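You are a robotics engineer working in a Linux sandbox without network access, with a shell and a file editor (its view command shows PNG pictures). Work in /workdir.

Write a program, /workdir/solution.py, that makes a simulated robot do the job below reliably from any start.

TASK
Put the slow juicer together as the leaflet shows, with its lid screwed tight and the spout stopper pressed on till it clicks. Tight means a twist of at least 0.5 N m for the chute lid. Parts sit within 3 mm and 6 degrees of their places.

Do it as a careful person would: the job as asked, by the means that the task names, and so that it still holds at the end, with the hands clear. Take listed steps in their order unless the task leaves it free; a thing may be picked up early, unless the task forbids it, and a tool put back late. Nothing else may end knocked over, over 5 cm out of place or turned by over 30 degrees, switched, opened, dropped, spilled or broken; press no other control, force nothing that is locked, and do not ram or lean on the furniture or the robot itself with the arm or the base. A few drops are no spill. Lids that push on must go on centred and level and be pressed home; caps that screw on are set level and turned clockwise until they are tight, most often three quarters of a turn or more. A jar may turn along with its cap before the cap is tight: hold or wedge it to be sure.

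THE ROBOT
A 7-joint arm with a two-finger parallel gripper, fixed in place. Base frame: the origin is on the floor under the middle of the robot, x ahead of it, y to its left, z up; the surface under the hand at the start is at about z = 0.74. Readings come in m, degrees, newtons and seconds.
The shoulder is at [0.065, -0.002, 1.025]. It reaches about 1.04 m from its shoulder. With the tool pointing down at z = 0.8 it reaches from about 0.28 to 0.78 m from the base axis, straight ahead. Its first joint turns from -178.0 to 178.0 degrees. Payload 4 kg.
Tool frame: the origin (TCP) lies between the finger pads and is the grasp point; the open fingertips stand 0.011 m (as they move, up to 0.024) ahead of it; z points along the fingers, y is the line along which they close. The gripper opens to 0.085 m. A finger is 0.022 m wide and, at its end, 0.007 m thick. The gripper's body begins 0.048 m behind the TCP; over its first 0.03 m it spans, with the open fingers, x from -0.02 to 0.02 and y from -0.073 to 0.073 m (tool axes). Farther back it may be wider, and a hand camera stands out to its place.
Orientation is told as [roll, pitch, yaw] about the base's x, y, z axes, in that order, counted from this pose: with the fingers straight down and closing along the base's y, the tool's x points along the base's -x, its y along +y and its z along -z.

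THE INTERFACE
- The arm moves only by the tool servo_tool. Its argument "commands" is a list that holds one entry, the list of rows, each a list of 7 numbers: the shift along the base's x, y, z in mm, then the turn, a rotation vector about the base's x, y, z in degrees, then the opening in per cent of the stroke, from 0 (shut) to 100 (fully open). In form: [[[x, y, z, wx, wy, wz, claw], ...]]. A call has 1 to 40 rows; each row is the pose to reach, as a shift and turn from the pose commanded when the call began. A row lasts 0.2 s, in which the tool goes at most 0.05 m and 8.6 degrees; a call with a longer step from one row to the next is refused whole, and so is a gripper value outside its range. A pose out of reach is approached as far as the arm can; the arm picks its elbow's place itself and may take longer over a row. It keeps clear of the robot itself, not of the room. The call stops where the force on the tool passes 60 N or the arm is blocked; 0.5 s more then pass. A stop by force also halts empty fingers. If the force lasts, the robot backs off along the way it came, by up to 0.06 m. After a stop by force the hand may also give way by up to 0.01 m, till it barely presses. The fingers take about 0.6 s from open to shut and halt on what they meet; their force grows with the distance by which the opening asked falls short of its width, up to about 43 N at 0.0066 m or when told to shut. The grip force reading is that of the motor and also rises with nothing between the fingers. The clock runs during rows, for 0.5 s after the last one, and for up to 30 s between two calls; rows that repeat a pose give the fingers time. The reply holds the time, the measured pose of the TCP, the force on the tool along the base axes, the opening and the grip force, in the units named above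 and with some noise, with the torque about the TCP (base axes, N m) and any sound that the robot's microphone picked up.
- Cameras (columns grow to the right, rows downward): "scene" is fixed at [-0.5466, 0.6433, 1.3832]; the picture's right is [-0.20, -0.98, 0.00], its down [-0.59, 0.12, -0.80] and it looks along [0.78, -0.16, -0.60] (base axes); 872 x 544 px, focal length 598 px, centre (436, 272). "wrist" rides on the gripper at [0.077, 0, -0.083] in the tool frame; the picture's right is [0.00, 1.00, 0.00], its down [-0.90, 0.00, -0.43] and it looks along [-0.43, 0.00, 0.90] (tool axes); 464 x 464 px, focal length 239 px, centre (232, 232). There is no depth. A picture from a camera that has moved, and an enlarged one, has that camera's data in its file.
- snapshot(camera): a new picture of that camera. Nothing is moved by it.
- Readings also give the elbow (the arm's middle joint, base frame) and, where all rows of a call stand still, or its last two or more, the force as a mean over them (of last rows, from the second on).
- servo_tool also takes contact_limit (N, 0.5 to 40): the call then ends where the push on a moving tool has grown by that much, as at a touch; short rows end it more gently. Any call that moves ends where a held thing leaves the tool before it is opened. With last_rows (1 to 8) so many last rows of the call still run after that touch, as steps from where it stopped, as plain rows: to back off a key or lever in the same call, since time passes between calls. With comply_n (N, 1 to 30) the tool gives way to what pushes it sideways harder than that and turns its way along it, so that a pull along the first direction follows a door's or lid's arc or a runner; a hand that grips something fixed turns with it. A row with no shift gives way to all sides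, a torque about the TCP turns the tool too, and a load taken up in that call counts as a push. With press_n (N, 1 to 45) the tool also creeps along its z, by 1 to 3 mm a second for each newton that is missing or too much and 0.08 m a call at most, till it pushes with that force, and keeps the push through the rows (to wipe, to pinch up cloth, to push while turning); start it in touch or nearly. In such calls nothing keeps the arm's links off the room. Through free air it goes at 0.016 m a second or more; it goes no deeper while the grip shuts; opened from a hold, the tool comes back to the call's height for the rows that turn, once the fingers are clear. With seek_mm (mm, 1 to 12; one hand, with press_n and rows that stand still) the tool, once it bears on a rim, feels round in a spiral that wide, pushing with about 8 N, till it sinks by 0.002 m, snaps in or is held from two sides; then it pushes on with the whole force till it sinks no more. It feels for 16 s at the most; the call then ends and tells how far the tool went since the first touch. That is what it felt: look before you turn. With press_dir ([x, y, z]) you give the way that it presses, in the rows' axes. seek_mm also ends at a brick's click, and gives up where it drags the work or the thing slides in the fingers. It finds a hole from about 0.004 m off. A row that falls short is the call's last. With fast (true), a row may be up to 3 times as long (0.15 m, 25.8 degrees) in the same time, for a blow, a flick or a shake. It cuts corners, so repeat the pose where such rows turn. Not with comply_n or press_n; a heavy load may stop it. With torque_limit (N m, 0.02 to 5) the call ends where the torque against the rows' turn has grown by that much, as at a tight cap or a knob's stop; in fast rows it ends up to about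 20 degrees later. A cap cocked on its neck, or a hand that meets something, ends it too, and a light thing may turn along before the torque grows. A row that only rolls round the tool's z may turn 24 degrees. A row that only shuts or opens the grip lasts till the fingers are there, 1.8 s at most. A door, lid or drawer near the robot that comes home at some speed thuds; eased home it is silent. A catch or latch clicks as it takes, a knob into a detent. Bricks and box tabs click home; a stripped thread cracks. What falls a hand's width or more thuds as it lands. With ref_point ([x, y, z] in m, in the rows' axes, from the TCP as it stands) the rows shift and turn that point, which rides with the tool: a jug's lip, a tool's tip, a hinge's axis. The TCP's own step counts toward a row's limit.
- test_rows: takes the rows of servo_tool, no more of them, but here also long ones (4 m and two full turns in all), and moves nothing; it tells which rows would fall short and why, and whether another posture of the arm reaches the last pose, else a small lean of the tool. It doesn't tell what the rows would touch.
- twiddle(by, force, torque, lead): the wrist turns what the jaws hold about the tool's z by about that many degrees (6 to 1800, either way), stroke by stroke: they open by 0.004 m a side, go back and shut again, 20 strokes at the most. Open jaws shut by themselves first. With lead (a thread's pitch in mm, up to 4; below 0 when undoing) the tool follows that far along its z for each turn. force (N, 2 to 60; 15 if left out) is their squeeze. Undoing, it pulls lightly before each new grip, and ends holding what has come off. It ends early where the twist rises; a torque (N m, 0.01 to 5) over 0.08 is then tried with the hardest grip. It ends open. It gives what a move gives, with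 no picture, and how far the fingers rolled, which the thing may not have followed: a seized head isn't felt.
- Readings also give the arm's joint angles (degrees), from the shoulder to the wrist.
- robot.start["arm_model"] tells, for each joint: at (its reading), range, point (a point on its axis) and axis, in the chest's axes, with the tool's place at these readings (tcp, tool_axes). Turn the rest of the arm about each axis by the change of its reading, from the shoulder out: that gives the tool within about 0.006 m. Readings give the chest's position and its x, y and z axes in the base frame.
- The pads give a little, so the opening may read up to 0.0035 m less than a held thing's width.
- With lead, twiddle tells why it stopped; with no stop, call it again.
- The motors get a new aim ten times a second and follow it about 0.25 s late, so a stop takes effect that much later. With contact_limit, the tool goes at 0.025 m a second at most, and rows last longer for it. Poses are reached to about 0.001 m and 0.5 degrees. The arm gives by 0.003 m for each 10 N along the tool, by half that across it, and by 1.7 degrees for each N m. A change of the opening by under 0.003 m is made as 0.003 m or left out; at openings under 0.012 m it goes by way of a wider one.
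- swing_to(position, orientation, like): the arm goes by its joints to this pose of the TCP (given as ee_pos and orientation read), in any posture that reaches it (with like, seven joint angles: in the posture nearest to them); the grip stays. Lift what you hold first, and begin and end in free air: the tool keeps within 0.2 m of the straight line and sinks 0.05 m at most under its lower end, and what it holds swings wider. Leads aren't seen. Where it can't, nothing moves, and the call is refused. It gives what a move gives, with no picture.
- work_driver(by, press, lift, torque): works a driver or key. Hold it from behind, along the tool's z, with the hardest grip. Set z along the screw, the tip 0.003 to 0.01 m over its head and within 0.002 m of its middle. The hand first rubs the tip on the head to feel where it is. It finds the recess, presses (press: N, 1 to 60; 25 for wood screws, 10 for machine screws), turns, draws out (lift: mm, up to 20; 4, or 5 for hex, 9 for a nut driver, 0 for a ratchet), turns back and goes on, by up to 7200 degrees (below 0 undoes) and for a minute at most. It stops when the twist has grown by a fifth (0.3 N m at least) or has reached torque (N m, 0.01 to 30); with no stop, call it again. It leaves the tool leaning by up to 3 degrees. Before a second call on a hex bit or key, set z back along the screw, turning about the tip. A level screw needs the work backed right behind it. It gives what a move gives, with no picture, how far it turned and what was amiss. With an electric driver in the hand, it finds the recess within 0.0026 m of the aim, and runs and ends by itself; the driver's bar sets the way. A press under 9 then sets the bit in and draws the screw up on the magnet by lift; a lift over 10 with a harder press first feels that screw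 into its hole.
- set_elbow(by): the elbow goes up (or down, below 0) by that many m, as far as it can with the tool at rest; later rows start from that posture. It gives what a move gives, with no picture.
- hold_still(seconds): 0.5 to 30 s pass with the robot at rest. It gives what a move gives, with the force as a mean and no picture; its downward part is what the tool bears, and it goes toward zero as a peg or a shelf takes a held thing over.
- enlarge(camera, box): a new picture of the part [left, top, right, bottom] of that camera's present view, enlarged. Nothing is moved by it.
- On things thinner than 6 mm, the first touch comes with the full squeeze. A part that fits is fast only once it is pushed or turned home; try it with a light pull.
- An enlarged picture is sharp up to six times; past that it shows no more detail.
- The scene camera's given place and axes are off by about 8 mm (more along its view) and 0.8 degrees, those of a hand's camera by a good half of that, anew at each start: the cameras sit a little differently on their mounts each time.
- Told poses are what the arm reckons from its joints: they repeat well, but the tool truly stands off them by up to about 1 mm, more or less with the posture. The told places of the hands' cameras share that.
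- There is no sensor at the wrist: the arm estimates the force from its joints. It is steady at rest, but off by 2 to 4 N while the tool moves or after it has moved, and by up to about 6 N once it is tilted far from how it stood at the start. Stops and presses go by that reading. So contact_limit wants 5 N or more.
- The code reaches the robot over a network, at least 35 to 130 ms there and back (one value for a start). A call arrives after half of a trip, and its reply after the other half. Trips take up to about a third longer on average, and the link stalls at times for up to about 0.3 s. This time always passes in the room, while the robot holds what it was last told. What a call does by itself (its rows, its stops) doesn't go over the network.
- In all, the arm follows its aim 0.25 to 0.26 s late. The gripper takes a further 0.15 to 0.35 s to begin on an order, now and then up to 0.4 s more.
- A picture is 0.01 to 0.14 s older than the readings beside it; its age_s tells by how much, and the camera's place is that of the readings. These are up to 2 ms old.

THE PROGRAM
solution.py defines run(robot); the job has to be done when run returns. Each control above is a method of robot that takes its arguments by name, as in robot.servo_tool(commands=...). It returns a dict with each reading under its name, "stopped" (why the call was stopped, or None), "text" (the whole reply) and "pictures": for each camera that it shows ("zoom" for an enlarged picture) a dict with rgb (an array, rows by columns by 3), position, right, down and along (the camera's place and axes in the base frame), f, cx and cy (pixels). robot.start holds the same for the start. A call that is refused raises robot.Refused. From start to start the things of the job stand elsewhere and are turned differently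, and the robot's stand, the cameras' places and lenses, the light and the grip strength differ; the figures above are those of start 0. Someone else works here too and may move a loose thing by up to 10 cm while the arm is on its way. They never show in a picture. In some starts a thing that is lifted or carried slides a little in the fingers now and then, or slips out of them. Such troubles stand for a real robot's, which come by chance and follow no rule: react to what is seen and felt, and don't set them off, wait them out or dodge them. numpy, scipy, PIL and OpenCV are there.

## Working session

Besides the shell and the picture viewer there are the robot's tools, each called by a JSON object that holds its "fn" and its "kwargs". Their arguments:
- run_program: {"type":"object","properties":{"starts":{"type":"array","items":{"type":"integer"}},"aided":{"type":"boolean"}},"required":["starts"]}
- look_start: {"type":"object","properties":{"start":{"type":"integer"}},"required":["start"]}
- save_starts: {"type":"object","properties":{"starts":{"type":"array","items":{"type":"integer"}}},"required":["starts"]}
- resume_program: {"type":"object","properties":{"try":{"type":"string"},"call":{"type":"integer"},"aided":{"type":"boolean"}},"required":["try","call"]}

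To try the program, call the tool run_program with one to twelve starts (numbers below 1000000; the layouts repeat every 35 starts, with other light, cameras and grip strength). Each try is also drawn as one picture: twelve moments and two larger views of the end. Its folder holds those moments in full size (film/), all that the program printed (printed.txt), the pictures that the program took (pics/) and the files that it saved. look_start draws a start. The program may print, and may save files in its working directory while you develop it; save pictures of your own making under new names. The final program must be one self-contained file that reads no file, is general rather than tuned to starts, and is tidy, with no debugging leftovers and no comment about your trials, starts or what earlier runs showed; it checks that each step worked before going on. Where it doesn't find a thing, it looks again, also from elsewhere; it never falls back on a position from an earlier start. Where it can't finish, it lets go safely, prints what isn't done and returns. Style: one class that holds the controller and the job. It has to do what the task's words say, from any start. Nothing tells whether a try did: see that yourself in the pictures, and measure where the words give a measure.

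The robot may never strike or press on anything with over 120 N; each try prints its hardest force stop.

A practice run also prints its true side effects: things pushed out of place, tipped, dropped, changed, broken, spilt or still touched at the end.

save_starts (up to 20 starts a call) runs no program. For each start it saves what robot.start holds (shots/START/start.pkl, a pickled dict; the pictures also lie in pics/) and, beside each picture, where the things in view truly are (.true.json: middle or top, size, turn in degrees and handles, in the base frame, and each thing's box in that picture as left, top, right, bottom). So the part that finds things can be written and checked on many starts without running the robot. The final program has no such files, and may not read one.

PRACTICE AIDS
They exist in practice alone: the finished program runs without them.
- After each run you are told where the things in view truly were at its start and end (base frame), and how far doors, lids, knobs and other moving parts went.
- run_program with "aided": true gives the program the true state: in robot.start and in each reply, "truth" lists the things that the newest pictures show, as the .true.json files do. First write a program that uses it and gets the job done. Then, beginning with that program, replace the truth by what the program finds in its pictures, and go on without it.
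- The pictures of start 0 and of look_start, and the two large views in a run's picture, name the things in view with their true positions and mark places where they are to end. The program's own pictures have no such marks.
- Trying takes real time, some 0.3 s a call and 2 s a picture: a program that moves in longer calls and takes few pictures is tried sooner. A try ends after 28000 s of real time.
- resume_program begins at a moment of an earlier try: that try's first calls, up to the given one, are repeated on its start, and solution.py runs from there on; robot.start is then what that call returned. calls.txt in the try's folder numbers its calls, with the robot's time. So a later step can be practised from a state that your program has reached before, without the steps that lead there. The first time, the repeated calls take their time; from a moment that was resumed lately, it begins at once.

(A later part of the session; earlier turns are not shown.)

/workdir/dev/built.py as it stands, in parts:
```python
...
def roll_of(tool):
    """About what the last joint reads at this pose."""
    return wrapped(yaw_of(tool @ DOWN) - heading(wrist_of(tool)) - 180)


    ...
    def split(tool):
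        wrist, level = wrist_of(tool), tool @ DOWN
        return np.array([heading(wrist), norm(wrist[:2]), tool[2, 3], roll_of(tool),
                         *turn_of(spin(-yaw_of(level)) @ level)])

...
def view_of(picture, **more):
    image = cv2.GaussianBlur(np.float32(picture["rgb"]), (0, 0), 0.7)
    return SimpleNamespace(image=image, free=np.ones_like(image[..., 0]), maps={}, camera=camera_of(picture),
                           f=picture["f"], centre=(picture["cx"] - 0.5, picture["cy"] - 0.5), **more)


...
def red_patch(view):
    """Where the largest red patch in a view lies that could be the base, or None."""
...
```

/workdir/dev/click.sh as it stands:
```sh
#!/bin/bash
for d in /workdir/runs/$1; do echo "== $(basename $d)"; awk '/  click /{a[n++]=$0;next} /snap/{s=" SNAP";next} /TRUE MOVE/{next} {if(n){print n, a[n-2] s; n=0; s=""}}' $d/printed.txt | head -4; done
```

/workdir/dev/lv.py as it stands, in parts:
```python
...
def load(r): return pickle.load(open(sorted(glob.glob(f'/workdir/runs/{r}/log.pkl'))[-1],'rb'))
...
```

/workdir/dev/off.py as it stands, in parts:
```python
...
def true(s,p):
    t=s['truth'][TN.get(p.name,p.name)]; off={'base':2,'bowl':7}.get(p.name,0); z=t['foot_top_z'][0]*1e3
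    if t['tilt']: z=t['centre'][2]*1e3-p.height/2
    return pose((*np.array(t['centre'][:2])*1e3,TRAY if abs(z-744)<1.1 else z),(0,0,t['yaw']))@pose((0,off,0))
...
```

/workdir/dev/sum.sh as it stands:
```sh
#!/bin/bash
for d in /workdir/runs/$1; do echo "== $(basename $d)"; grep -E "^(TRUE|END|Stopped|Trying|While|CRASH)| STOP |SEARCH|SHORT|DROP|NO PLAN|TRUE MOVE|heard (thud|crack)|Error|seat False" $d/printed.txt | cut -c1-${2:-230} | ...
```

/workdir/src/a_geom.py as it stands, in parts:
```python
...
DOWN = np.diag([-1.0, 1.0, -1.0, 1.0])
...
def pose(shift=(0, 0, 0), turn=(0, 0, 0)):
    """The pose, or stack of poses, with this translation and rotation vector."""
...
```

{"fn": "run_program", "kwargs": {"starts": [35,37,38,39,41,43,46,47,48,50,52,54], "aided": true}}

```text
start 35: the program ran to its end; ended at 749 s after 474 calls; force stops 0; side effects: none; picture: runs/033_start35/film.png
truly, at the start (base frame, m): juicer base middle [0.235, 0.514, 0.817], turned 27.0 degrees; juice cup middle [-0.053, 0.732, 0.786], turned -44.0 degrees; pulp cup middle [-0.122, 0.664, 0.786], turned -44.0 degrees; foam sieve middle [-0.009, 0.545, 0.756], turned -44.0 degrees; juicer bowl middle [0.075, 0.751, 0.781], turned -44.0 degrees; shaft seal middle [-0.068, 0.602, 0.75], turned -44.0 degrees; wiper cage middle [0.523, 0.226, 0.773], turned -61.0 degrees; strainer basket middle [0.403, 0.319, 0.777], turned -61.0 degrees; pressing auger middle [0.375, 0.218, 0.774], turned -61.0 degrees; feed hopper middle [0.053, 0.618, 0.764], turned -44.0 degrees; fruit pusher middle [0.432, 0.153, 0.792], turned -61.0 degrees; spout stopper middle [-0.033, 0.649, 0.753], turned -44.0 degrees; chute lid middle [0.526, 0.375, 0.784], turned -61.0 degrees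; juicer bowl tray middle [0.015, 0.687, 0.748], turned -44.0 degrees
truly, at the end (base frame, m): juicer base middle [0.235, 0.514, 0.817], turned 27.0 degrees; juice cup middle [0.138, 0.468, 0.792], turned -72.0 degrees; pulp cup middle [0.331, 0.566, 0.792], turned -97.0 degrees; foam sieve middle [0.139, 0.469, 0.831], turned -70.0 degrees; juicer bowl middle [0.238, 0.509, 0.893], turned 26.0 degrees; shaft seal middle [0.217, 0.527, 0.866], turned -75.0 degrees; wiper cage middle [0.523, 0.226, 0.773], turned -61.0 degrees; strainer basket middle [0.403, 0.319, 0.777], turned -61.0 degrees; pressing auger middle [0.375, 0.218, 0.774], turned -61.0 degrees; feed hopper middle [0.031, 0.705, 0.764], turned -39.0 degrees; fruit pusher middle [0.432, 0.153, 0.792], turned -61.0 degrees; spout stopper middle [0.157, 0.478, 0.898], turned -99.0 degrees; chute lid middle [0.526, 0.375, 0.784], turned -61.0 degrees; juicer bowl tray middle [0.015, 0.687, 0.748], turned -44.0 degrees

start 37: the program ran to its end; ended at 751 s after 463 calls; force stops 0; side effects: none; picture: runs/033_start37/film.png
truly, at the start (base frame, m): juicer base middle [0.401, 0.494, 0.817], turned -48.0 degrees; juice cup middle [0.041, 0.715, 0.786], turned -36.0 degrees; pulp cup middle [-0.018, 0.638, 0.786], turned -36.0 degrees; foam sieve middle [0.111, 0.536, 0.756], turned -36.0 degrees; juicer bowl middle [0.166, 0.752, 0.781], turned -36.0 degrees; shaft seal middle [0.045, 0.585, 0.75], turned -36.0 degrees; wiper cage middle [0.645, 0.183, 0.773], turned -37.0 degrees; strainer basket middle [0.497, 0.219, 0.777], turned -37.0 degrees; pressing auger middle [0.513, 0.116, 0.774], turned -37.0 degrees; feed hopper middle [0.162, 0.618, 0.764], turned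 -36.0 degrees; fruit pusher middle [0.592, 0.079, 0.792], turned -37.0 degrees; spout stopper middle [0.073, 0.636, 0.753], turned -36.0 degrees; chute lid middle [0.588, 0.32, 0.784], turned -37.0 degrees
truly, at the end (base frame, m): juicer base middle [0.401, 0.494, 0.817], turned -48.0 degrees; juice cup middle [0.329, 0.576, 0.792], turned -30.0 degrees; pulp cup middle [0.473, 0.416, 0.792], turned -34.0 degrees; foam sieve middle [0.328, 0.577, 0.831], turned 15.0 degrees; juicer bowl middle [0.397, 0.491, 0.893], turned -50.0 degrees; wiper cage middle [0.404, 0.496, 0.889], turned 3.0 degrees; strainer basket middle [0.404, 0.497, 0.893], turned 4.0 degrees; pressing auger middle [0.402, 0.496, 0.902], turned 6.0 degrees; feed hopper middle [0.403, 0.494, 1.006], turned -63.0 degrees; fruit pusher middle [0.403, 0.495, 0.994], turned 17.0 degrees; spout stopper middle [0.347, 0.562, 0.898], turned 3.0 degrees; chute lid middle [0.403, 0.495, 0.96], turned -160.0 degrees; juicer leaflet middle [0.635, 0.725, 0.873], turned -57.0 degrees

start 38: the program ran to its end; ended at 813 s after 530 calls; force stops 0; side effects: none; picture: runs/033_start38/film.png
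truly, at the start (base frame, m): juicer base middle [0.334, 0.519, 0.817], turned -151.0 degrees; juice cup middle [0.018, 0.749, 0.786], turned -51.0 degrees; pulp cup middle [-0.059, 0.69, 0.786], turned -51.0 degrees; foam sieve middle [0.039, 0.559, 0.756], turned -51.0 degrees; juicer bowl middle [0.147, 0.753, 0.781], turned -51.0 degrees; shaft seal middle [-0.013, 0.623, 0.75], turned -51.0 degrees; wiper cage middle [0.602, 0.227, 0.773], turned -53.0 degrees; strainer basket middle [0.47, 0.303, 0.777], turned -53.0 degrees; pressing auger middle [0.457, 0.199, 0.774], turned -53.0 degrees; feed hopper middle [0.109, 0.624, 0.764], turned -51.0 degrees; fruit pusher middle [0.522, 0.142, 0.792], turned -53.0 degrees; spout stopper middle [0.028, 0.665, 0.753], turned -51.0 degrees; chute lid middle [0.586, 0.374, 0.784], turned -53.0 degrees; juicer tray middle [0.548, 0.274, 0.748], turned -53.0 degrees
truly, at the end (base frame, m): juicer base middle [0.321, 0.508, 0.817], turned -144.0 degrees; juice cup middle [0.411, 0.571, 0.792], turned -83.0 degrees; pulp cup middle [0.234, 0.44, 0.792], turned -84.0 degrees; foam sieve middle [-0.007, 0.727, 0.756], turned 33.0 degrees; juicer bowl middle [0.148, 0.753, 0.781], turned -51.0 degrees; shaft seal middle [-0.013, 0.623, 0.75], turned -51.0 degrees; wiper cage middle [0.602, 0.227, 0.773], turned -53.0 degrees; strainer basket middle [0.47, 0.303, 0.777], turned -53.0 degrees; pressing auger middle [0.457, 0.199, 0.774], turned -53.0 degrees; feed hopper middle [0.109, 0.624, 0.764], turned -51.0 degrees; fruit pusher middle [0.522, 0.142, 0.792], turned -53.0 degrees; spout stopper middle [0.028, 0.665, 0.753], turned -51.0 degrees; chute lid middle [0.586, 0.374, 0.784], turned -53.0 degrees; juicer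 bowl tray middle [0.079, 0.696, 0.748], turned -51.0 degrees; napkin middle [-0.004, 1.066, 0.758], its own corners [[0.003, 1.008, 0.74], [-0.08, 1.022, 0.755], [-0.055, 1.158, 0.741], [0.156, 1.071, 0.741]], 32% lying open

start 39: the program ran to its end; ended at 661 s after 430 calls; force stops 0; side effects: none; picture: runs/033_start39/film.png
truly, at the start (base frame, m): juicer base middle [0.382, 0.454, 0.817], turned 21.0 degrees; juice cup middle [0.073, 0.753, 0.786], turned -41.0 degrees; pulp cup middle [0.007, 0.682, 0.786], turned -41.0 degrees; foam sieve middle [0.126, 0.569, 0.756], turned -41.0 degrees; juicer bowl middle [0.2, 0.779, 0.781], turned -41.0 degrees; shaft seal middle [0.064, 0.623, 0.75], turned -41.0 degrees; wiper cage middle [0.666, 0.226, 0.773], turned -52.0 degrees; strainer basket middle [0.532, 0.299, 0.777], turned -52.0 degrees; pressing auger middle [0.522, 0.195, 0.774], turned -52.0 degrees; feed hopper middle [0.184, 0.646, 0.764], turned -41.0 degrees; fruit pusher middle [0.589, 0.139, 0.792], turned -52.0 degrees; spout stopper middle [0.097, 0.672, 0.753], turned -41.0 degrees; chute lid middle [0.646, 0.373, 0.784], turned -52.0 degrees; juicer tray middle [0.611, 0.272, 0.748], turned -52.0 degrees
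truly, at the end (base frame, m): juicer base middle [0.382, 0.454, 0.817], turned 21.0 degrees; juice cup middle [0.28, 0.416, 0.792], turned -82.0 degrees; pulp cup middle [0.481, 0.494, 0.792], turned -90.0 degrees; foam sieve middle [0.279, 0.42, 0.832], turned -52.0 degrees; juicer bowl middle [0.384, 0.449, 0.893], turned 20.0 degrees; wiper cage middle [0.382, 0.457, 0.889], turned 20.0 degrees; strainer basket middle [0.382, 0.458, 0.893], turned -10.0 degrees; pressing auger middle [0.382, 0.457, 0.902], turned -20.0 degrees; feed hopper middle [0.382, 0.455, 1.006], turned -60.0 degrees; fruit pusher middle [0.382, 0.456, 0.994], turned 0.0 degrees; spout stopper middle [0.3, 0.425, 0.898], turned -111.0 degrees; chute lid middle [0.383, 0.455, 0.96], turned -170.0 degrees

start 41: the program ran to its end; ended at 3 s after 3 calls; force stops 0; side effects: none; picture: runs/033_start41/film.png
truly, at the start (base frame, m): juicer base middle [0.449, -0.013, 0.817], turned 176.0 degrees; juice cup middle [0.456, 0.429, 0.786], turned -97.0 degrees; pulp cup middle [0.36, 0.443, 0.786], turned -97.0 degrees; foam sieve middle [0.334, 0.282, 0.756], turned -97.0 degrees; juicer bowl middle [0.549, 0.338, 0.781], turned -97.0 degrees; shaft seal middle [0.344, 0.363, 0.75], turned -97.0 degrees; wiper cage middle [0.463, -0.353, 0.773], turned -101.0 degrees; strainer basket middle [0.431, -0.204, 0.777], turned -101.0 degrees; pressing auger middle [0.345, -0.263, 0.774], turned -101.0 degrees; feed hopper middle [0.43, 0.276, 0.764], turned -97.0 degrees; fruit pusher middle [0.347, -0.35, 0.792], turned -101.0 degrees; spout stopper middle [0.403, 0.364, 0.753], turned -97.0 degrees; chute lid middle [0.561, -0.241, 0.784], turned -101.0 degrees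; juicer leaflet middle [0.818, -0.023, 0.873], turned -84.0 degrees; juicer tray middle [0.462, -0.281, 0.748], turned -101.0 degrees
truly, at the end (base frame, m): juicer base middle [0.449, -0.013, 0.817], turned 176.0 degrees; juice cup middle [0.456, 0.429, 0.786], turned -97.0 degrees; pulp cup middle [0.36, 0.443, 0.786], turned -97.0 degrees; foam sieve middle [0.334, 0.282, 0.756], turned -97.0 degrees; juicer bowl middle [0.549, 0.338, 0.781], turned -97.0 degrees; shaft seal middle [0.344, 0.363, 0.75], turned -97.0 degrees; wiper cage middle [0.463, -0.353, 0.773], turned -101.0 degrees; strainer basket middle [0.431, -0.204, 0.777], turned -101.0 degrees; pressing auger middle [0.345, -0.263, 0.774], turned -101.0 degrees; feed hopper middle [0.43, 0.276, 0.764], turned -97.0 degrees; fruit pusher middle [0.347, -0.35, 0.792], turned -101.0 degrees; spout stopper middle [0.403, 0.364, 0.753], turned -97.0 degrees; chute lid middle [0.561, -0.241, 0.784], turned -101.0 degrees

start 43: the program ran to its end; ended at 786 s after 352 calls; force stops 0; side effects: none; picture: runs/033_start43/film.png
truly, at the start (base frame, m): juicer base middle [0.276, 0.465, 0.817], turned 49.0 degrees; juice cup middle [-0.06, 0.752, 0.786], turned -40.0 degrees; pulp cup middle [-0.124, 0.678, 0.786], turned -40.0 degrees; foam sieve middle [-0.001, 0.569, 0.756], turned -40.0 degrees; juicer bowl middle [0.066, 0.781, 0.781], turned -40.0 degrees; shaft seal middle [-0.064, 0.621, 0.75], turned -40.0 degrees; wiper cage middle [0.56, 0.186, 0.773], turned -40.0 degrees; strainer basket middle [0.414, 0.231, 0.777], turned -40.0 degrees; pressing auger middle [0.424, 0.127, 0.774], turned -40.0 degrees; feed hopper middle [0.055, 0.647, 0.764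], turned -40.0 degrees; fruit pusher middle [0.5, 0.086, 0.792], turned -40.0 degrees; spout stopper middle [-0.033, 0.671, 0.753], turned -40.0 degrees; chute lid middle [0.511, 0.326, 0.784], turned -40.0 degrees
truly, at the end (base frame, m): juicer base middle [0.276, 0.465, 0.817], turned 49.0 degrees; juice cup middle [0.204, 0.385, 0.792], turned -125.0 degrees; pulp cup middle [0.346, 0.549, 0.792], turned -77.0 degrees; foam sieve middle [0.204, 0.386, 0.831], turned -74.0 degrees; juicer bowl middle [0.28, 0.462, 0.893], turned 49.0 degrees; shaft seal middle [0.275, 0.467, 0.894], turned -79.0 degrees; wiper cage middle [0.56, 0.186, 0.773], turned -40.0 degrees; strainer basket middle [0.414, 0.231, 0.777], turned -40.0 degrees; pressing auger middle [0.424, 0.127, 0.774], turned -40.0 degrees; feed hopper middle [0.055, 0.647, 0.764], turned -40.0 degrees; fruit pusher middle [0.5, 0.086, 0.792], turned -40.0 degrees; spout stopper middle [0.217, 0.401, 0.898], turned -80.0 degrees; chute lid middle [0.511, 0.326, 0.784], turned -40.0 degrees; juicer leaflet middle [0.53, 0.711, 0.873], turned -58.0 degrees; juicer tray middle [0.497, 0.22, 0.748], turned -40.0 degrees

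start 46: the program ran to its end; ended at 987 s after 549 calls; force stops 0; side effects: none; picture: runs/033_start46/film.png
truly, at the start (base frame, m): juicer base middle [0.277, 0.535, 0.817], turned -177.0 degrees; juice cup middle [-0.011, 0.795, 0.786], turned -45.0 degrees; pulp cup middle [-0.081, 0.728, 0.786], turned -45.0 degrees; foam sieve middle [0.031, 0.608, 0.756], turned -45.0 degrees; juicer bowl middle [0.118, 0.813, 0.781], turned -45.0 degrees; shaft seal middle [-0.027, 0.666, 0.75], turned -45.0 degrees; wiper cage middle [0.571, 0.272, 0.773], turned -43.0 degrees; strainer basket middle [0.428, 0.324, 0.777], turned -43.0 degrees; pressing auger middle [0.433, 0.219, 0.774], turned -43.0 degrees; feed hopper middle [0.094, 0.681, 0.764], turned -45.0 degrees; fruit pusher middle [0.508, 0.174, 0.792], turned -43.0 degrees; spout stopper middle [0.008, 0.713, 0.753], turned -45.0 degrees; chute lid middle [0.529, 0.414, 0.784], turned -43.0 degrees; juicer tray middle [0.51, 0.309, 0.748], turned -43.0 degrees
truly, at the end (base frame, m): juicer base middle [0.277, 0.535, 0.817], turned -177.0 degrees; pulp cup middle [0.169, 0.526, 0.792], turned -104.0 degrees; foam sieve middle [0.385, 0.539, 0.831], turned 167.0 degrees; juicer bowl middle [0.277, 0.539, 0.893], turned -179.0 degrees; wiper cage middle [0.277, 0.532, 0.889], turned 17.0 degrees; strainer basket middle [0.277, 0.534, 0.893], turned 62.0 degrees; pressing auger middle [0.277, 0.532, 0.902], turned -10.0 degrees; feed hopper middle [0.275, 0.532, 1.006], turned -61.0 degrees; fruit pusher middle [0.276, 0.533, 0.994], turned 6.0 degrees; chute lid middle [0.276, 0.533, 0.96], turned -163.0 degrees

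start 47: the program ran to its end; ended at 1 s after 3 calls; force stops 0; side effects: none; picture: runs/033_start47/film.png
truly, at the start (base frame, m): juicer base middle [0.349, 0.521, 0.817], turned -51.0 degrees; juice cup middle [0.05, 0.784, 0.786], turned -48.0 degrees; pulp cup middle [-0.024, 0.721, 0.786], turned -48.0 degrees; foam sieve middle [0.08, 0.594, 0.756], turned -48.0 degrees; juicer bowl middle [0.179, 0.793, 0.781], turned -48.0 degrees; shaft seal middle [0.026, 0.655, 0.75], turned -48.0 degrees; wiper cage middle [0.624, 0.241, 0.773], turned -47.0 degrees; strainer basket middle [0.485, 0.304, 0.777], turned -47.0 degrees; pressing auger middle [0.482, 0.199, 0.774], turned -47.0 degrees; feed hopper middle [0.148, 0.663, 0.764], turned -48.0 degrees; fruit pusher middle [0.553, 0.149, 0.792], turned -47.0 degrees; spout stopper middle [0.064, 0.7, 0.753], turned -48.0 degrees; chute lid middle [0.593, 0.386, 0.784], turned -47.0 degrees
truly, at the end (base frame, m): juicer base middle [0.349, 0.521, 0.817], turned -51.0 degrees; juice cup middle [0.05, 0.784, 0.786], turned -48.0 degrees; pulp cup middle [-0.024, 0.721, 0.786], turned -48.0 degrees; foam sieve middle [0.08, 0.594, 0.756], turned -48.0 degrees; juicer bowl middle [0.179, 0.793, 0.781], turned -48.0 degrees; shaft seal middle [0.026, 0.655, 0.75], turned -48.0 degrees; wiper cage middle [0.624, 0.241, 0.773], turned -47.0 degrees; strainer basket middle [0.485, 0.304, 0.777], turned -47.0 degrees; pressing auger middle [0.482, 0.199, 0.774], turned -47.0 degrees; feed hopper middle [0.148, 0.663, 0.764], turned -48.0 degrees; fruit pusher middle [0.553, 0.149, 0.792], turned -47.0 degrees; spout stopper middle [0.064, 0.7, 0.753], turned -48.0 degrees;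 chute lid middle [0.593, 0.386, 0.784], turned -47.0 degrees

start 48: the program ran to its end; ended at 765 s after 472 calls; force stops 0; side effects: none; picture: runs/033_start48/film.png
truly, at the start (base frame, m): juicer base middle [0.344, 0.522, 0.817], turned -11.0 degrees; juice cup middle [0.037, 0.786, 0.786], turned -46.0 degrees; pulp cup middle [-0.034, 0.72, 0.786], turned -46.0 degrees; foam sieve middle [0.076, 0.598, 0.756], turned -46.0 degrees; juicer bowl middle [0.166, 0.802, 0.781], turned -46.0 degrees; shaft seal middle [0.019, 0.657, 0.75], turned -46.0 degrees; wiper cage middle [0.624, 0.238, 0.773], turned -49.0 degrees; strainer basket middle [0.487, 0.304, 0.777], turned -49.0 degrees; pressing auger middle [0.481, 0.199, 0.774], turned -49.0 degrees; feed hopper middle [0.14, 0.67, 0.764], turned -46.0 degrees; fruit pusher middle [0.55, 0.147, 0.792], turned -49.0 degrees; spout stopper middle [0.055, 0.703, 0.753], turned -46.0 degrees; chute lid middle [0.596, 0.383, 0.784], turned -49.0 degrees; juicer bowl tray middle [0.103, 0.74, 0.748], turned -46.0 degrees
truly, at the end (base frame, m): juicer base middle [0.344, 0.522, 0.817], turned -11.0 degrees; juice cup middle [0.237, 0.543, 0.792], turned -106.0 degrees; foam sieve middle [0.237, 0.544, 0.831], turned -109.0 degrees; juicer bowl middle [0.343, 0.518, 0.893], turned -13.0 degrees; wiper cage middle [0.345, 0.525, 0.889], turned -22.0 degrees; strainer basket middle [0.344, 0.526, 0.893], turned -2.0 degrees; pressing auger middle [0.343, 0.524, 0.902], turned -10.0 degrees; feed hopper middle [0.345, 0.524, 1.006], turned -67.0 degrees; fruit pusher middle [0.345, 0.524, 0.994], turned 0.0 degrees; spout stopper middle [0.26, 0.544, 0.898], turned -148.0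 degrees; chute lid middle [0.345, 0.524, 0.96], turned -175.0 degrees; juicer leaflet middle [0.532, 0.768, 0.873], turned -54.0 degrees

start 50: the program ran to its end; ended at 688 s after 402 calls; force stops 0; side effects: none; picture: runs/033_start50/film.png
truly, at the start (base frame, m): juicer base middle [0.446, 0.034, 0.817], turned 167.0 degrees; juice cup middle [0.436, 0.434, 0.786], turned -84.0 degrees; pulp cup middle [0.34, 0.425, 0.786], turned -84.0 degrees; foam sieve middle [0.351, 0.262, 0.756], turned -84.0 degrees; juicer bowl middle [0.547, 0.367, 0.781], turned -84.0 degrees; shaft seal middle [0.342, 0.343, 0.75], turned -84.0 degrees; wiper cage middle [0.477, -0.373, 0.773], turned -81.0 degrees; strainer basket middle [0.395, -0.245, 0.777], turned -81.0 degrees; pressing auger middle [0.335, -0.33, 0.774], turned -81.0 degrees; feed hopper middle [0.446, 0.279, 0.764], turned -84.0 degrees; fruit pusher middle [0.367, -0.412, 0.792], turned -81.0 degrees; spout stopper middle [0.399, 0.357, 0.753], turned -84.0 degrees; chute lid middle [0.531, -0.235, 0.784], turned -81.0 degrees; juicer bowl tray middle [0.46, 0.356, 0.748], turned -84.0 degrees
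truly, at the end (base frame, m): juicer base middle [0.446, 0.034, 0.817], turned 167.0 degrees; juice cup middle [0.55, 0.007, 0.792], turned -154.0 degrees; pulp cup middle [0.34, 0.057, 0.792], turned -134.0 degrees; foam sieve middle [0.55, 0.007, 0.831], turned -127.0 degrees; juicer bowl middle [0.447, 0.039, 0.893], turned 165.0 degrees; wiper cage middle [0.445, 0.032, 0.889], turned -55.0 degrees; strainer basket middle [0.446, 0.031, 0.893], turned -6.0 degrees; pressing auger middle [0.445, 0.032, 0.902], turned -24.0 degrees; feed hopper middle [0.444, 0.033, 1.006], turned -108.0 degrees; fruit pusher middle [0.444, 0.033, 0.994], turned -18.0 degrees; spout stopper middle [0.529, 0.009, 0.898], turned -144.0 degrees; chute lid middle [0.444, 0.032, 0.96], turned 161.0 degrees

start 52: the program ran to its end; ended at 790 s after 455 calls; force stops 0; side effects: none; picture: runs/033_start52/film.png
truly, at the start (base frame, m): juicer base middle [0.321, 0.569, 0.817], turned 15.0 degrees; juice cup middle [0.038, 0.817, 0.786], turned -47.0 degrees; pulp cup middle [-0.035, 0.753, 0.786], turned -47.0 degrees; foam sieve middle [0.072, 0.628, 0.756], turned -47.0 degrees; juicer bowl middle [0.167, 0.829, 0.781], turned -47.0 degrees; shaft seal middle [0.016, 0.689, 0.75], turned -47.0 degrees; wiper cage middle [0.579, 0.288, 0.773], turned -45.0 degrees; strainer basket middle [0.438, 0.345, 0.777], turned -45.0 degrees; pressing auger middle [0.439, 0.241, 0.774], turned -45.0 degrees; feed hopper middle [0.138, 0.698, 0.764], turned -47.0 degrees; fruit pusher middle [0.512, 0.193, 0.792], turned -45.0 degrees; spout stopper middle [0.054, 0.734, 0.753], turned -47.0 degrees; chute lid middle [0.542, 0.432, 0.784], turned -45.0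 degrees; juicer bowl tray middle [0.103, 0.768, 0.748], turned -47.0 degrees
truly, at the end (base frame, m): juicer base middle [0.321, 0.569, 0.817], turned 15.0 degrees; juice cup middle [0.215, 0.543, 0.792], turned 40.0 degrees; pulp cup middle [0.424, 0.6, 0.792], turned -93.0 degrees; foam sieve middle [0.214, 0.543, 0.831], turned -90.0 degrees; juicer bowl middle [0.322, 0.564, 0.893], turned 13.0 degrees; wiper cage middle [0.321, 0.572, 0.889], turned 0.0 degrees; strainer basket middle [0.322, 0.572, 0.893], turned -1.0 degrees; pressing auger middle [0.32, 0.571, 0.902], turned -19.0 degrees; feed hopper middle [0.321, 0.571, 1.006], turned -62.0 degrees; fruit pusher middle [0.321, 0.571, 0.994], turned -21.0 degrees; spout stopper middle [0.236, 0.551, 0.898], turned -124.0 degrees; chute lid middle [0.321, 0.571, 0.96], turned -162.0 degrees

start 54: the program ran to its end; ended at 738 s after 423 calls; force stops 0; side effects: none; picture: runs/033_start54/film.png
truly, at the start (base frame, m): juicer base middle [0.457, 0.091, 0.817], turned 167.0 degrees; juice cup middle [0.423, 0.531, 0.786], turned -90.0 degrees; pulp cup middle [0.326, 0.533, 0.786], turned -90.0 degrees; foam sieve middle [0.319, 0.369, 0.756], turned -90.0 degrees; juicer bowl middle [0.526, 0.452, 0.781], turned -90.0 degrees; shaft seal middle [0.319, 0.451, 0.75], turned -90.0 degrees; wiper cage middle [0.485, -0.26, 0.773], turned -90.0 degrees; strainer basket middle [0.425, -0.12, 0.777], turned -90.0 degrees; pressing auger middle [0.352, -0.195, 0.774], turned -90.0 degrees; feed hopper middle [0.415, 0.376, 0.764], turned -90.0 degrees; fruit pusher middle [0.37, -0.28, 0.792], turned -90.0 degrees; spout stopper middle [0.377, 0.459, 0.753], turned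 -90.0 degrees; chute lid middle [0.56, -0.132, 0.784], turned -90.0 degrees; juicer bowl tray middle [0.437, 0.451, 0.748], turned -90.0 degrees
truly, at the end (base frame, m): juicer base middle [0.457, 0.091, 0.817], turned 167.0 degrees; juice cup middle [0.562, 0.064, 0.792], turned -144.0 degrees; pulp cup middle [0.352, 0.113, 0.792], turned -133.0 degrees; foam sieve middle [0.563, 0.064, 0.831], turned -116.0 degrees; juicer bowl middle [0.459, 0.096, 0.893], turned 165.0 degrees; wiper cage middle [0.457, 0.088, 0.889], turned -74.0 degrees; strainer basket middle [0.458, 0.088, 0.893], turned -25.0 degrees; pressing auger middle [0.457, 0.088, 0.902], turned -43.0 degrees; feed hopper middle [0.456, 0.089, 1.006], turned -114.0 degrees; fruit pusher middle [0.456, 0.089, 0.994], turned 89.0 degrees; spout stopper middle [0.541, 0.067, 0.898], turned -153.0 degrees; chute lid middle [0.456, 0.089, 0.96], turned 154.0 degrees
```

```bash
cd /workdir && head -12 runs/033_start41/printed.txt | cut -c1-260; dev/sum.sh '033_start47' 200 4;  dev/sum.sh '033_start3[58]' 170 22; dev/sum.sh '033_start43' 170 14; dev/click.sh '033_*'
```

```text
DROPS {'shaft seal': 35.75435299547861, 'hopper': 38.62163475055118, 'wiper cage': 4.098645846681969, 'strainer basket': 40.093144578339086}
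   SHORT [ 39.9 -17.6  -0.8] [   0.1    0.1 -131.1] [136.2, -55.4, 61.6, 82.5, 54.7, 117.4, 175.4] strain 0.0 stretch 537 roll 0
Stopped: the arm fell short. Not fitted: juice cup, pulp cup, foam sieve, bowl, spout stopper, shaft seal, wiper cage, strainer basket, auger, chute lid, hopper, pusher
TRUE cup 462.6/-6/0 cup 450.9/-6/0 siev 191.0/-75/0 bowl 368.1/-111/0 stop 174.5/-145/0 seal 392.3/-116/0 cage 696.4/-116/0 bask 189.8/-116/0 auge 268.9/-128/0 lid 578.2/-176/0 hopp 533.3/-242/0 push 631.5/-202/0 | BAD juice cup pulp cup foam sieve bowl spout 
END 2.8 0 0



                                                                                                                                                                                                                                                                    
== 033_start47
DROPS {'spout stopper': 11.134448832382537, 'pulp cup': 8.321406211008654, 'strainer basket': 7.602993651484576, 'juice cup': 7.129430617297658}
   STOP stopped in row 2: the arm was blocked (arm near the robot's body); the commanded pose is now the measured one 1.3 [  -3.3  429.5 1082.8] [87.7, 17.6, -15.0, 79.3, 4.5, 83.5, 77.4]
Stopped: stopped in row 2: the arm was blocked (arm near the robot's body); the commanded pose is now the measured one. Not fitted: juice cup, pulp cup, foam sieve, bowl, spout stopper, shaft seal, wi
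TRUE cup 292.8/-6/0 cup 525.1/-6/0 siev 192.4/-75/0 bowl 321.8/-111/0 stop 174.2/-145/0 seal 350.7/-116/0 cage 709.4/-116/0 bask 256.3/-116/0 auge 349.0/-128/0 lid 580.2/-176/0 hopp 524.2/-242/0 push 
== 033_start35
DROPS {'wiper cage': 20.308141954948002, 'shaft seal': 17.477723446675682, 'juice cup': 6.651823270481789, 'spout stopper': 16.795327957246826}
   heard thud 53.2
  DROP juice cup from [ -49.   701.7 1086.8] w 0.0 ([-0.054, 0.731, 0.786], 0, array([-160.4,  322. ,   46. ]))
Trying again: the juice cup slipped.
  DROP spout stopper from [156.4 478.1 947.8] w 0.0 ([0.156, 0.477, 0.899], 0, array([-87.9,   0.5, 159. ]))
Trying again: the spout stopper slipped.
   heard thud 319.1
  DROP shaft seal from [234.3 516.  946.9] w 0.0 ([0.217, 0.527, 0.866], 0, array([-10.9,  17.5, 126. ]))
Trying again: the shaft seal slipped.
  SEARCH shaft seal [234.4 516.1 920.8] 335.1
  NO PLAN shaft seal
  plan hopper cost 25.0 z32.5 lean 44 tool 44/44 roll -2/-0 seat False tilt 0 0.4s
   TRUE MOVE feed hopper [ 1.  0. 15.] 1 0.0
   TRUE MOVE feed hopper [-22.  86.  22.] 1 0.0
   TRUE MOVE feed hopper [  0.   0. -17.] 0 0.0
   TRUE MOVE feed hopper [  0.   1. -16.] 1 -1.0
  NO PLAN shaft seal
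  plan hopper cost 25.0 z32.5 lean 44 tool 44/44 roll 6/2 seat False tilt 0 0.3s
   TRUE MOVE feed hopper [ 1.  0. 15.] 2 0.0
   TRUE MOVE feed hopper [-15. -69.  21.] 2 0.0
   TRUE MOVE feed hopper [  0.  -1. -18.] 0 0.0
   TRUE MOVE feed hopper [ -2.   1. -15.] 1 -1.0
== 033_start38
DROPS {'auger': 15.31836604562587, 'foam sieve': 15.813567797567178, 'strainer basket': 18.3452081253952, 'wiper cage': 36.99786396463484}
  DROP foam sieve from [430.6 572.5 887.6] w 0.0 ([0.391, 0.692, 0.752], 180, array([-134.5, -124.4,   11.9]))
Trying again: the foam sieve slipped.
  SEARCH foam sieve [429.8 571.9 859.9] 158.2
  plan foam sieve cost 65.7 z17 lean 125 tool 53/50 roll -48/97 seat False tilt 75 0.7s
Trying again: the way to the foam sieve is blocked.
   TRUE MOVE juicer base [-13. -11.   1.] 0 7.0
   TRUE MOVE juice cup [-20.   0.   1.] 0 7.0
   TRUE MOVE pulp cup [ -7. -24.   0.] 0 8.0
  plan foam sieve cost 64.4 z17 lean 120 tool 61/50 roll -76/98 seat False tilt 70 0.7s
      9 Trying again: the foam sieve does not go in.
Stopped: the foam sieve could not be fitted. Not fitted: foam sieve, bowl, spout stopper, shaft seal, wiper cage, strainer basket, auger, chute lid, hopper, pusher
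TRUE cup 1.8/0/0 cup 3.0/0/0 siev 446.2/-75/0 bowl 302.5/-111/0 stop 175.4/-145/0 seal 354.9/-116/0 cage 694.6/-116/0 bask 251.4/-116/0 auge 335.7/-128/0 lid 578.0/-176/0
END 813.3 203 164
== 033_start43
DROPS {'pulp cup': 6.572999225076701, 'strainer basket': 23.159214285992068, 'juice cup': 22.268320602697344, 'wiper cage': 20.234366690169427}
   heard thud, thud 81.2
  DROP juice cup from [ 291.9  503.2 1119.7] w 0.0 ([0.162, 0.611, 0.77], 89, array([ 35.5, 180.7,  30.1]))
Trying again: the juice cup slipped.
  SEARCH juice cup [ 283.3  484.6 1042.8] 98.8
  plan juice cup cost 53.2 z20 lean 60 tool 35/30 roll 33/73 seat False tilt 30 0.5s
   heard thud 240.8
  DROP pulp cup from [ 26.3 676.8 970.3] w 0.0 ([-0.132, 0.692, 0.786], 0, array([-96.5, 455.6,  46. ]))
Trying again: the pulp cup slipped.
  SEARCH pulp cup [ 26.5 676.9 892. ] 258.2
  SEARCH shaft seal [275.7 466.4 888.1] 472.2
Stopped: the shaft seal is nowhere to be seen. Not fitted: shaft seal, wiper cage, strainer basket, auger, chute lid, hopper, pusher
TRUE cup 0.4/0/0 cup 1.3/0/0 siev 1.0/0/0 bowl 0.4/0/0 stop 0.8/0/0 seal 0.9/28/1 cage 400.1/-116/0 bask 273.6/-116/0 auge 370.8/-128/0 lid 274.9/-176/0 hopp 557.7/-242/0
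END 785.6 163 277
== 033_start35
6      click [-88.3   2.   38.2] F [-10.2  -9.3  20.1] [0, 0, 0] SNAP
== 033_start37
10      click [-87.1   3.6  39.3] F [-11.8 -10.4  23.9] [1, 1, 0] SNAP
== 033_start38
== 033_start39
8      click [-86.6   3.7  39.2] F [-13.6  -8.7  27. ] [0, 0, 0] SNAP
== 033_start41
== 033_start43
8      click [-87.1   4.5  39.1] F [-14.4 -10.8  29.8] [1, 1, 0] SNAP
== 033_start46
6      click [-86.8   3.3  39.4] F [-6.8 -3.7 11.4] [0, 1, 0] SNAP
== 033_start47
== 033_start48
10      click [-87.1   5.   38.2] F [-11.9 -10.3  29.4] [1, 0, 0] SNAP
== 033_start50
9      click [-87.5   3.7  39.6] F [-9.7 -9.  23.8] [1, 1, 0] SNAP
== 033_start52
10      click [-86.6   3.2  39. ] F [-13.2 -14.9  31. ] [0, 0, 0] SNAP
== 033_start54
8      click [-87.2   4.8  39.8] F [-8.  -7.9 19.4] [1, 2, 0] SNAP
```

```bash
cd /workdir && cut -c1-400 runs/033_start47/calls.txt | head -5; cut -c1-300 runs/033_start41/calls.txt | head -3; dev/py - <<'E'
from lv import *
for s in sorted(int(d.split('/')[1]) for d in glob.glob('shots/*')):
    r=pickle.load(open(f'shots/{s}/start.pkl','rb')); t=pose(1e3*np.array(r['ee_pos']),Rotation.from_euler('xyz',r['orientation'],degrees=True).as_rotvec(degrees=True))@DOWN
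    print(s,r['ee_pos'],r['orientation'],r['joint angles'],'%.0f'%roll_of(t),np.round(r['pictures']['scene']['position'],2))
print(r['arm_model'])
E
```

```text
1 1.3 s servo_tool
2 1.3 s snapshot
3 1.4 s snapshot
1 2.8 s servo_tool
2 2.9 s snapshot
3 3.0 s snapshot
0 [0.1914, 0.4182, 1.0648] [0.0, 0.0, 0.0] [71.8, 17.8, -0.8, 81.6, 0.2, 80.6, 107.4] 107 [-0.55  0.64  1.38]
1 [0.1409, 0.4376, 1.0623] [0.0, 0.0, 0.0] [76.2, 18.9, -4.5, 80.6, 1.5, 80.6, 99.3] 100 [0.43 0.14 1.85]
2 [0.1128, 0.3592, 1.1103] [0.0, 0.0, -0.1] [80.3, 6.8, -1.3, 87.3, 0.2, 85.9, 98.3] 98 [-0.14  0.76  1.67]
3 [0.4049, 0.1312, 1.0745] [0.0, -0.1, -0.1] [-25.0, 15.5, -58.9, 91.1, 13.4, 80.9, 144.8] 159 [-0.53  0.4   1.38]
4 [0.4362, 0.1451, 1.0241] [0.0, 0.0, 0.1] [-20.5, 24.8, -60.2, 92.5, 22.1, 75.7, 137.0] 159 [-0.29  0.92  1.39]
5 [0.4379, 0.1412, 1.1283] [0.0, -0.2, -0.1] [-10.9, 16.6, -44.0, 76.5, 11.5, 91.2, 148.3] 159 [-0.25  0.29  1.63]
6 [0.322, -0.2939, 1.0935] [0.0, 0.0, 0.0] [-46.2, 11.1, 2.9, 85.3, -0.6, 83.7, -130.9] -132 [0.16 0.63 1.6 ]
7 [0.4084, 0.1972, 1.1135] [0.0, 0.0, 0.0] [13.1, 13.1, -21.3, 80.1, 4.8, 87.7, 145.9] 150 [-0.55  0.61  1.9 ]
8 [0.3002, 0.3068, 1.0698] [-0.1, 0.1, -0.1] [52.1, 11.1, 0.5, 89.6, -0.1, 79.4, 128.3] 128 [-0.75  0.96  1.59]
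9 [0.3611, 0.2839, 1.1066] [0.0, 0.0, 0.0] [42.7, 13.8, -0.6, 79.4, 0.1, 86.9, 136.7] 137 [-0.6   0.67  1.84]
10 [0.4923, 0.1617, 1.0298] [0.0, -0.1, 0.0] [-7.2, 27.9, -44.2, 81.2, 19.4, 78.6, 142.5] 159 [-0.39  0.44  1.96]
11 [0.48, 0.2549, 1.0727] [0.0, 0.0, 0.0] [19.4, 26.4, -20.0, 68.9, 8.8, 86.1, 142.0] 149 [-0.4   0.68  1.56]
12 [0.3326, 0.28, 1.0616] [-0.1, 0.0, -0.2] [45.9, 11.5, 0.3, 90.6, 0.0, 78.0, 134.2] 134 [-0.37  0.66  1.55]
13 [0.3289, 0.1828, 1.1323] [0.0, 0.0, 0.0] [25.1, 1.8, -9.2, 88.9, 0.3, 89.3, 145.7] 146 [-0.31  0.64  1.63]
14 [0.4611, 0.2881, 1.06] [0.0, 0.0, 0.0] [29.0, 26.1, -10.9, 70.6, 4.8, 83.7, 140.6] 144 [-0.27  0.6   1.66]
15 [0.4585, 0.0353, 1.0639] [0.0, -0.1, 0.1] [-43.6, 42.2, -94.6, 87.2, 42.3, 95.1, 132.1] 175 [0.34 0.8  1.44]
16 [0.4582, 0.0381, 1.102] [0.0, 0.0, 0.1] [-43.0, 34.8, -88.1, 81.1, 35.0, 96.2, 139.7] 175 [0.28 0.84 1.47]
17 [0.146, 0.4401, 1.0686] [0.1, -0.1, 0.0] [79.7, 18.9, 1.2, 79.2, -0.3, 81.7, 101.5] 101 [0.6  0.02 1.62]
18 [0.2513, 0.3921, 1.0852] [0.0, 0.0, 0.0] [65.6, 17.1, 2.5, 78.9, -0.7, 84.1, 116.8] 116 [-0.36  0.6   1.62]
19 [0.4206, -0.1857, 1.1063] [0.0, 0.0, 0.0] [-6.3, 13.0, 27.8, 81.7, -6.1, 86.8, -146.2] -153 [0.26 0.86 1.48]
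{'at': [-6.26, 12.98, 27.85, 81.71, -6.07, 86.81, -146.16], 'range': [[-175.0, 175.0], [-126.0, 126.0], [-175.0, 175.0], [2.0, 145.0], [-175.0, 175.0], [-117.0, 117.0], [-175.0, 175.0]], 'point': [[0.06, 0.0, -0.1284], [0.0594, -0.0053, 0.0], [0.1057, -0.0168, 0.205], [0.1562, -0.0167, 0.4093], [0.3325, -0.1273, 0.397], [0.4205, -0.186, 0.3911], [0.4206, -0.1858, 0.2236]], 'axis': [[0.0, 0.0, 1.0], [0.109, 0.994, 0.0], [-0.2233, 0.0245, -0.9744], [0.5488, 0.8293, -0.1049], [-0.8293, 0.5559, 0.056], [0.5569, 0.8306, 0.0007], [-0.0001, -0.0007, 1.0]], 'slides': [False, False, False, False, False, False, False], 'tcp': [0.4206, -0.1857, 0.0816], 'tool_axes': [[-1.0, 0.0, -0.0001], [0.0, 1.0, 0.0007], [0.0001, 0.0007, -1.0]]}
```

View /workdir/runs/033_start47/film.png

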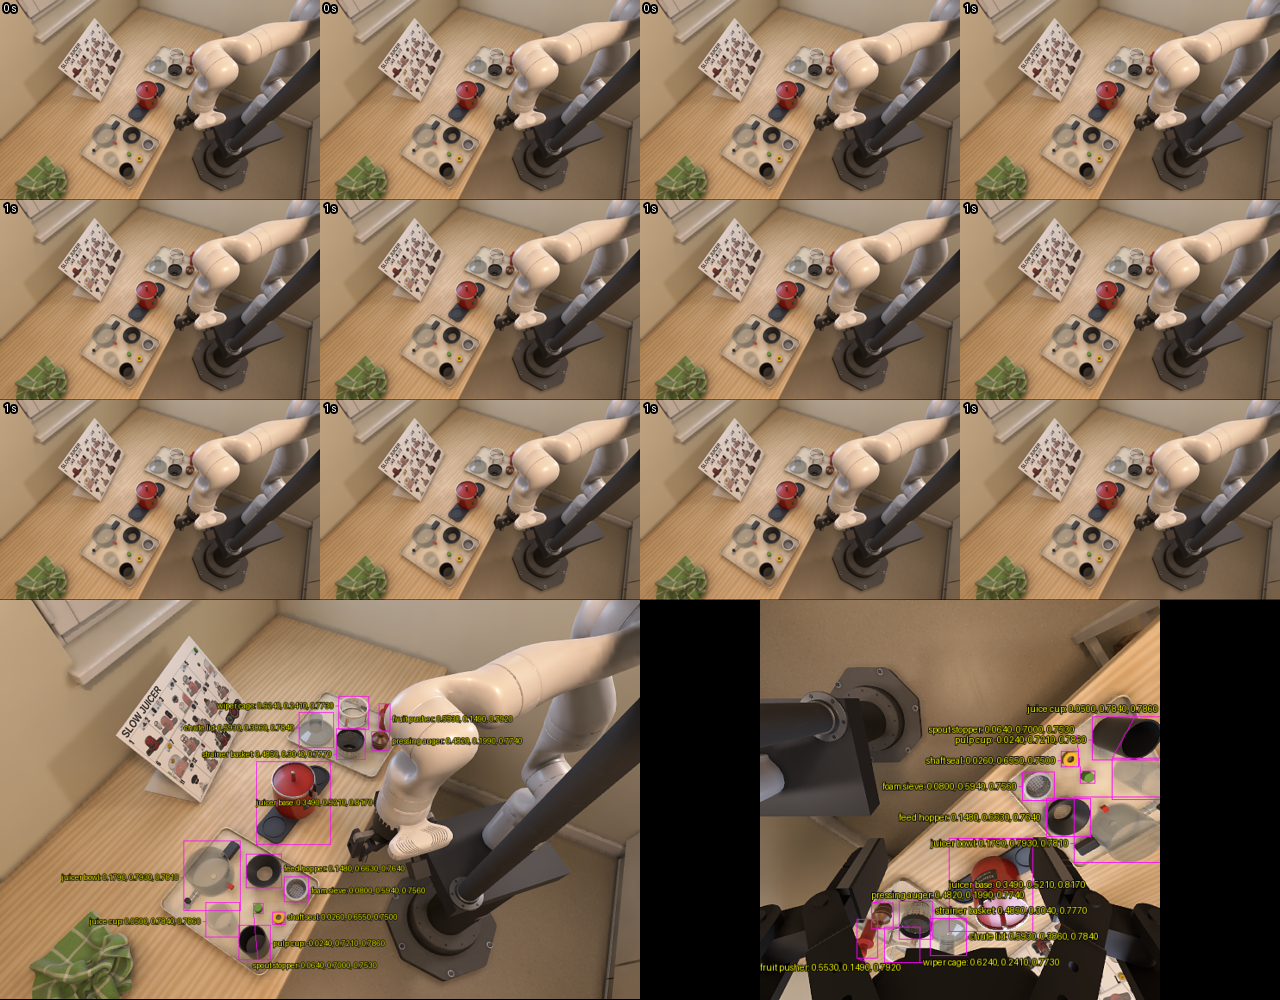

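{"fn": "save_starts", "kwargs": {"starts": [41,47,70,71,72,73,74,75,76,77,78,79,80,81,82,83,85,86,88,89]}}

```text
shots/41: start.pkl, pics/000_scene.true.json, pics/000_wrist.true.json
shots/47: start.pkl, pics/000_scene.true.json, pics/000_wrist.true.json
shots/70: start.pkl, pics/000_scene.true.json, pics/000_wrist.true.json
shots/71: start.pkl, pics/000_scene.true.json, pics/000_wrist.true.json
shots/72: start.pkl, pics/000_scene.true.json, pics/000_wrist.true.json
shots/73: start.pkl, pics/000_scene.true.json, pics/000_wrist.true.json
shots/74: start.pkl, pics/000_scene.true.json, pics/000_wrist.true.json
shots/75: start.pkl, pics/000_scene.true.json, pics/000_wrist.true.json
shots/76: start.pkl, pics/000_scene.true.json, pics/000_wrist.true.json
shots/77: start.pkl, pics/000_scene.true.json, pics/000_wrist.true.json
shots/78: start.pkl, pics/000_scene.true.json, pics/000_wrist.true.json
shots/79: start.pkl, pics/000_scene.true.json, pics/000_wrist.true.json
shots/80: start.pkl, pics/000_scene.true.json, pics/000_wrist.true.json
shots/81: start.pkl, pics/000_scene.true.json, pics/000_wrist.true.json
shots/82: start.pkl, pics/000_scene.true.json, pics/000_wrist.true.json
shots/83: start.pkl, pics/000_scene.true.json, pics/000_wrist.true.json
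shots/85: start.pkl, pics/000_scene.true.json, pics/000_wrist.true.json
shots/86: start.pkl, pics/000_scene.true.json, pics/000_wrist.true.json
shots/88: start.pkl, pics/000_scene.true.json, pics/000_wrist.true.json
shots/89: start.pkl, pics/000_scene.true.json, pics/000_wrist.true.json
```

{"fn": "save_starts", "kwargs": {"starts": [105,106,107,108,109,110,111,112,113,114,115,116,117,118,119,120,121,122,123,124]}}

```text
shots/105: start.pkl, pics/000_scene.true.json, pics/000_wrist.true.json
shots/106: start.pkl, pics/000_scene.true.json, pics/000_wrist.true.json
shots/107: start.pkl, pics/000_scene.true.json, pics/000_wrist.true.json
shots/108: start.pkl, pics/000_scene.true.json, pics/000_wrist.true.json
shots/109: start.pkl, pics/000_scene.true.json, pics/000_wrist.true.json
shots/110: start.pkl, pics/000_scene.true.json, pics/000_wrist.true.json
shots/111: start.pkl, pics/000_scene.true.json, pics/000_wrist.true.json
shots/112: start.pkl, pics/000_scene.true.json, pics/000_wrist.true.json
shots/113: start.pkl, pics/000_scene.true.json, pics/000_wrist.true.json
shots/114: start.pkl, pics/000_scene.true.json, pics/000_wrist.true.json
shots/115: start.pkl, pics/000_scene.true.json, pics/000_wrist.true.json
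shots/116: start.pkl, pics/000_scene.true.json, pics/000_wrist.true.json
shots/117: start.pkl, pics/000_scene.true.json, pics/000_wrist.true.json
shots/118: start.pkl, pics/000_scene.true.json, pics/000_wrist.true.json
shots/119: start.pkl, pics/000_scene.true.json, pics/000_wrist.true.json
shots/120: start.pkl, pics/000_scene.true.json, pics/000_wrist.true.json
shots/121: start.pkl, pics/000_scene.true.json, pics/000_wrist.true.json
shots/122: start.pkl, pics/000_scene.true.json, pics/000_wrist.true.json
shots/123: start.pkl, pics/000_scene.true.json, pics/000_wrist.true.json
shots/124: start.pkl, pics/000_scene.true.json, pics/000_wrist.true.json
```

```bash
cd /workdir && dev/py - <<'E'
from lv import *
import json
ims=[]
for s in sorted(int(d.split('/')[1]) for d in glob.glob('shots/*')):
    if s<20: continue
    r=pickle.load(open(f'shots/{s}/start.pkl','rb')); t=pose(1e3*np.array(r['ee_pos']))@DOWN
    T=json.load(open(f'shots/{s}/pics/000_scene.true.json')); T=T if isinstance(T,list) else next(v for v in T.values() if isinstance(v,list))
    b=[1e3*np.array(x['centre']) for x in T if x['name']=='juicer base']; h=red_patch(view_of(r['pictures']['scene']))
    print(s,np.int32(t[:3,3]),np.int32(r['joint angles']),'roll %.0f'%roll_of(t),np.round(r['pictures']['scene']['position'],1),'hint',None if h is None else '?' if not b else int(norm((h-b[0])[:2])))
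    if s in (41,47): ims+=[r['pictures']['scene']['rgb'][:464,:,::-1],r['pictures']['wrist']['rgb'][:,:,::-1]]
cv2.imwrite('tmp/a.png',np.vstack([np.hstack(ims[:2]),np.hstack(ims[2:])]))
E
```

```text
41 [ 479   -5 1028] [128 -46  84  92  46  92 136] roll -179 [-0.1  0.7  1.9] hint 69
47 [  -2  429 1081] [93 17 -7 79  2 83 79] roll 82 [-0.2  0.6  1.7] hint 21
70 [ -97  449 1048] [ 91  26 -27  75  11  81  60] roll 71 [-0.2  0.9  1.6] hint 23
71 [ 209  443 1042] [ 71  22   0  79   0  78 108] roll 109 [ 0.8 -0.   1.7] hint 8
72 [ 407  231 1132] [ 19  15 -19  73   5  91 141] roll 146 [-0.2  1.   1.4] hint 57
73 [ 379  326 1050] [ 45  20   0  80   0  79 134] roll 134 [-0.4  0.4  1.6] hint 69
74 [ 472   79 1066] [-28  25 -59  83  21  83 148] roll 169 [-0.4  0.6  1.4] hint 91
75 [ 356  291 1087] [ 42  14  -1  82   0  83 135] roll 136 [-0.7  0.6  1.6] hint 82
76 [ 468 -275 1055] [ -17   26   28   72  -12   83 -135] roll -146 [-0.2  0.8  1.8] hint 75
77 [  18  376 1060] [94  9 -1 93  0 77 83] roll 84 [-0.3  0.9  1.4] hint 73
78 [ 382  254 1128] [ 36  13  -2  76   0  90 141] roll 142 [-0.3  0.9  1.6] hint 63
79 [   1  376 1115] [97  9 -1 83  0 87 81] roll 81 [-0.3  0.7  1.6] hint 42
80 [ 337  313 1096] [ 45  14  -3  80   0  85 130] roll 132 [-0.6  0.7  1.7] hint 53
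81 [  72  369 1121] [88  7  0 84  0 87 92] roll 92 [-0.4  0.7  1.5] hint 69
82 [  96  433 1048] [85 17  0 84  0 77 95] roll 95 [ 0.5 -0.1  1.7] hint 34
83 [ -33  374 1115] [ 86  11 -21  82   4  87  71] roll 76 [ 0.2 -0.1  1.6] hint 34
85 [ 307  297 1083] [ 50  10   0  87   0  81 130] roll 130 [0.3 0.7 1.6] hint 40
86 [ 291  341 1028] [ 54  15  -1  91   0  72 124] roll 124 [ 0.1 -0.6  2. ] hint 33
88 [ 435  148 1060] [-20  23 -61  87  20  81 137] roll 158 [-0.2  0.8  1.7] hint 36
89 [ 353  279 1087] [ 36  13  -8  83   2  83 134] roll 136 [ 0.1 -0.6  2. ] hint 14
105 [ -15  375 1077] [ 90  10 -12  89   2  80  76] roll 79 [-0.2  0.8  1.6] hint 19
106 [   6  375 1088] [96  9 -2 88  0 82 81] roll 82 [-0.6  0.4  1.7] hint 110
107 [ 212  408 1088] [ 76  16   9  78  -2  84 113] roll 110 [ 0.3 -0.1  1.7] hint 12
108 [  54  456 1047] [90 20  0 80  0 78 89] roll 89 [ 0.6 -0.1  1.6] hint 67
109 [ 382  193 1103] [  3  11 -34  85   6  85 142] roll 149 [-0.5  0.8  1.8] hint 79
110 [ 367  276 1112] [ 40  13  -1  78   0  87 138] roll 138 [-0.6  0.4  1.7] hint 60
111 [ 271 -261 1131] [ -49    2    2   87    0   89 -128] roll -129 [-0.   0.7  1.9] hint 36
112 [ 213  309 1104] [ 63   4   0  91   0  84 116] roll 116 [-0.5  0.8  1.9] hint 8
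113 [ 110  360 1114] [81  6  0 86  0 86 98] roll 98 [-0.3  0.9  1.6] hint 82
114 [  18  375 1064] [95  9  0 92  0 77 83] roll 84 [-0.4  0.7  1.6] hint 74
115 [ 415  197 1085] [  0  16 -39  83  10  83 140] roll 151 [-0.3  0.6  1.6] hint 68
116 [ 246  371 1108] [ 64  14   2  78   0  87 117] roll 117 [-0.7  0.7  1.7] hint 63
117 [ 342  326 1030] [ 49  17   1  87   0  74 131] roll 131 [-0.4  0.4  1.5] hint 77
118 [  11  459 1044] [95 21  0 79  0 78 83] roll 84 [-0.3  0.8  1.5] hint 65
119 [ 344  304 1070] [ 42  14  -5  84   1  80 131] roll 133 [-0.3  0.6  1.7] hint 43
120 [ 336  285 1034] [ 45  13   0  93   0  73 134] roll 134 [-0.  -0.6  1.5] hint 53
121 [ 398  163 1079] [ -8  12 -43  89   8  81 145] roll 154 [-0.   0.5  1.6] hint 79
122 [ 438  321 1058] [ 39  26  -2  70   0  83 139] roll 140 [-0.4  0.9  1.4] hint 102
123 [ 484  247 1047] [ 15  27 -24  72  10  82 141] roll 150 [-0.4  0.5  1.6] hint 67
124 [ 460   -7 1098] [126 -41  79  84  41 101 138] roll -179 [0.2 0.7 1.6] hint 35
```

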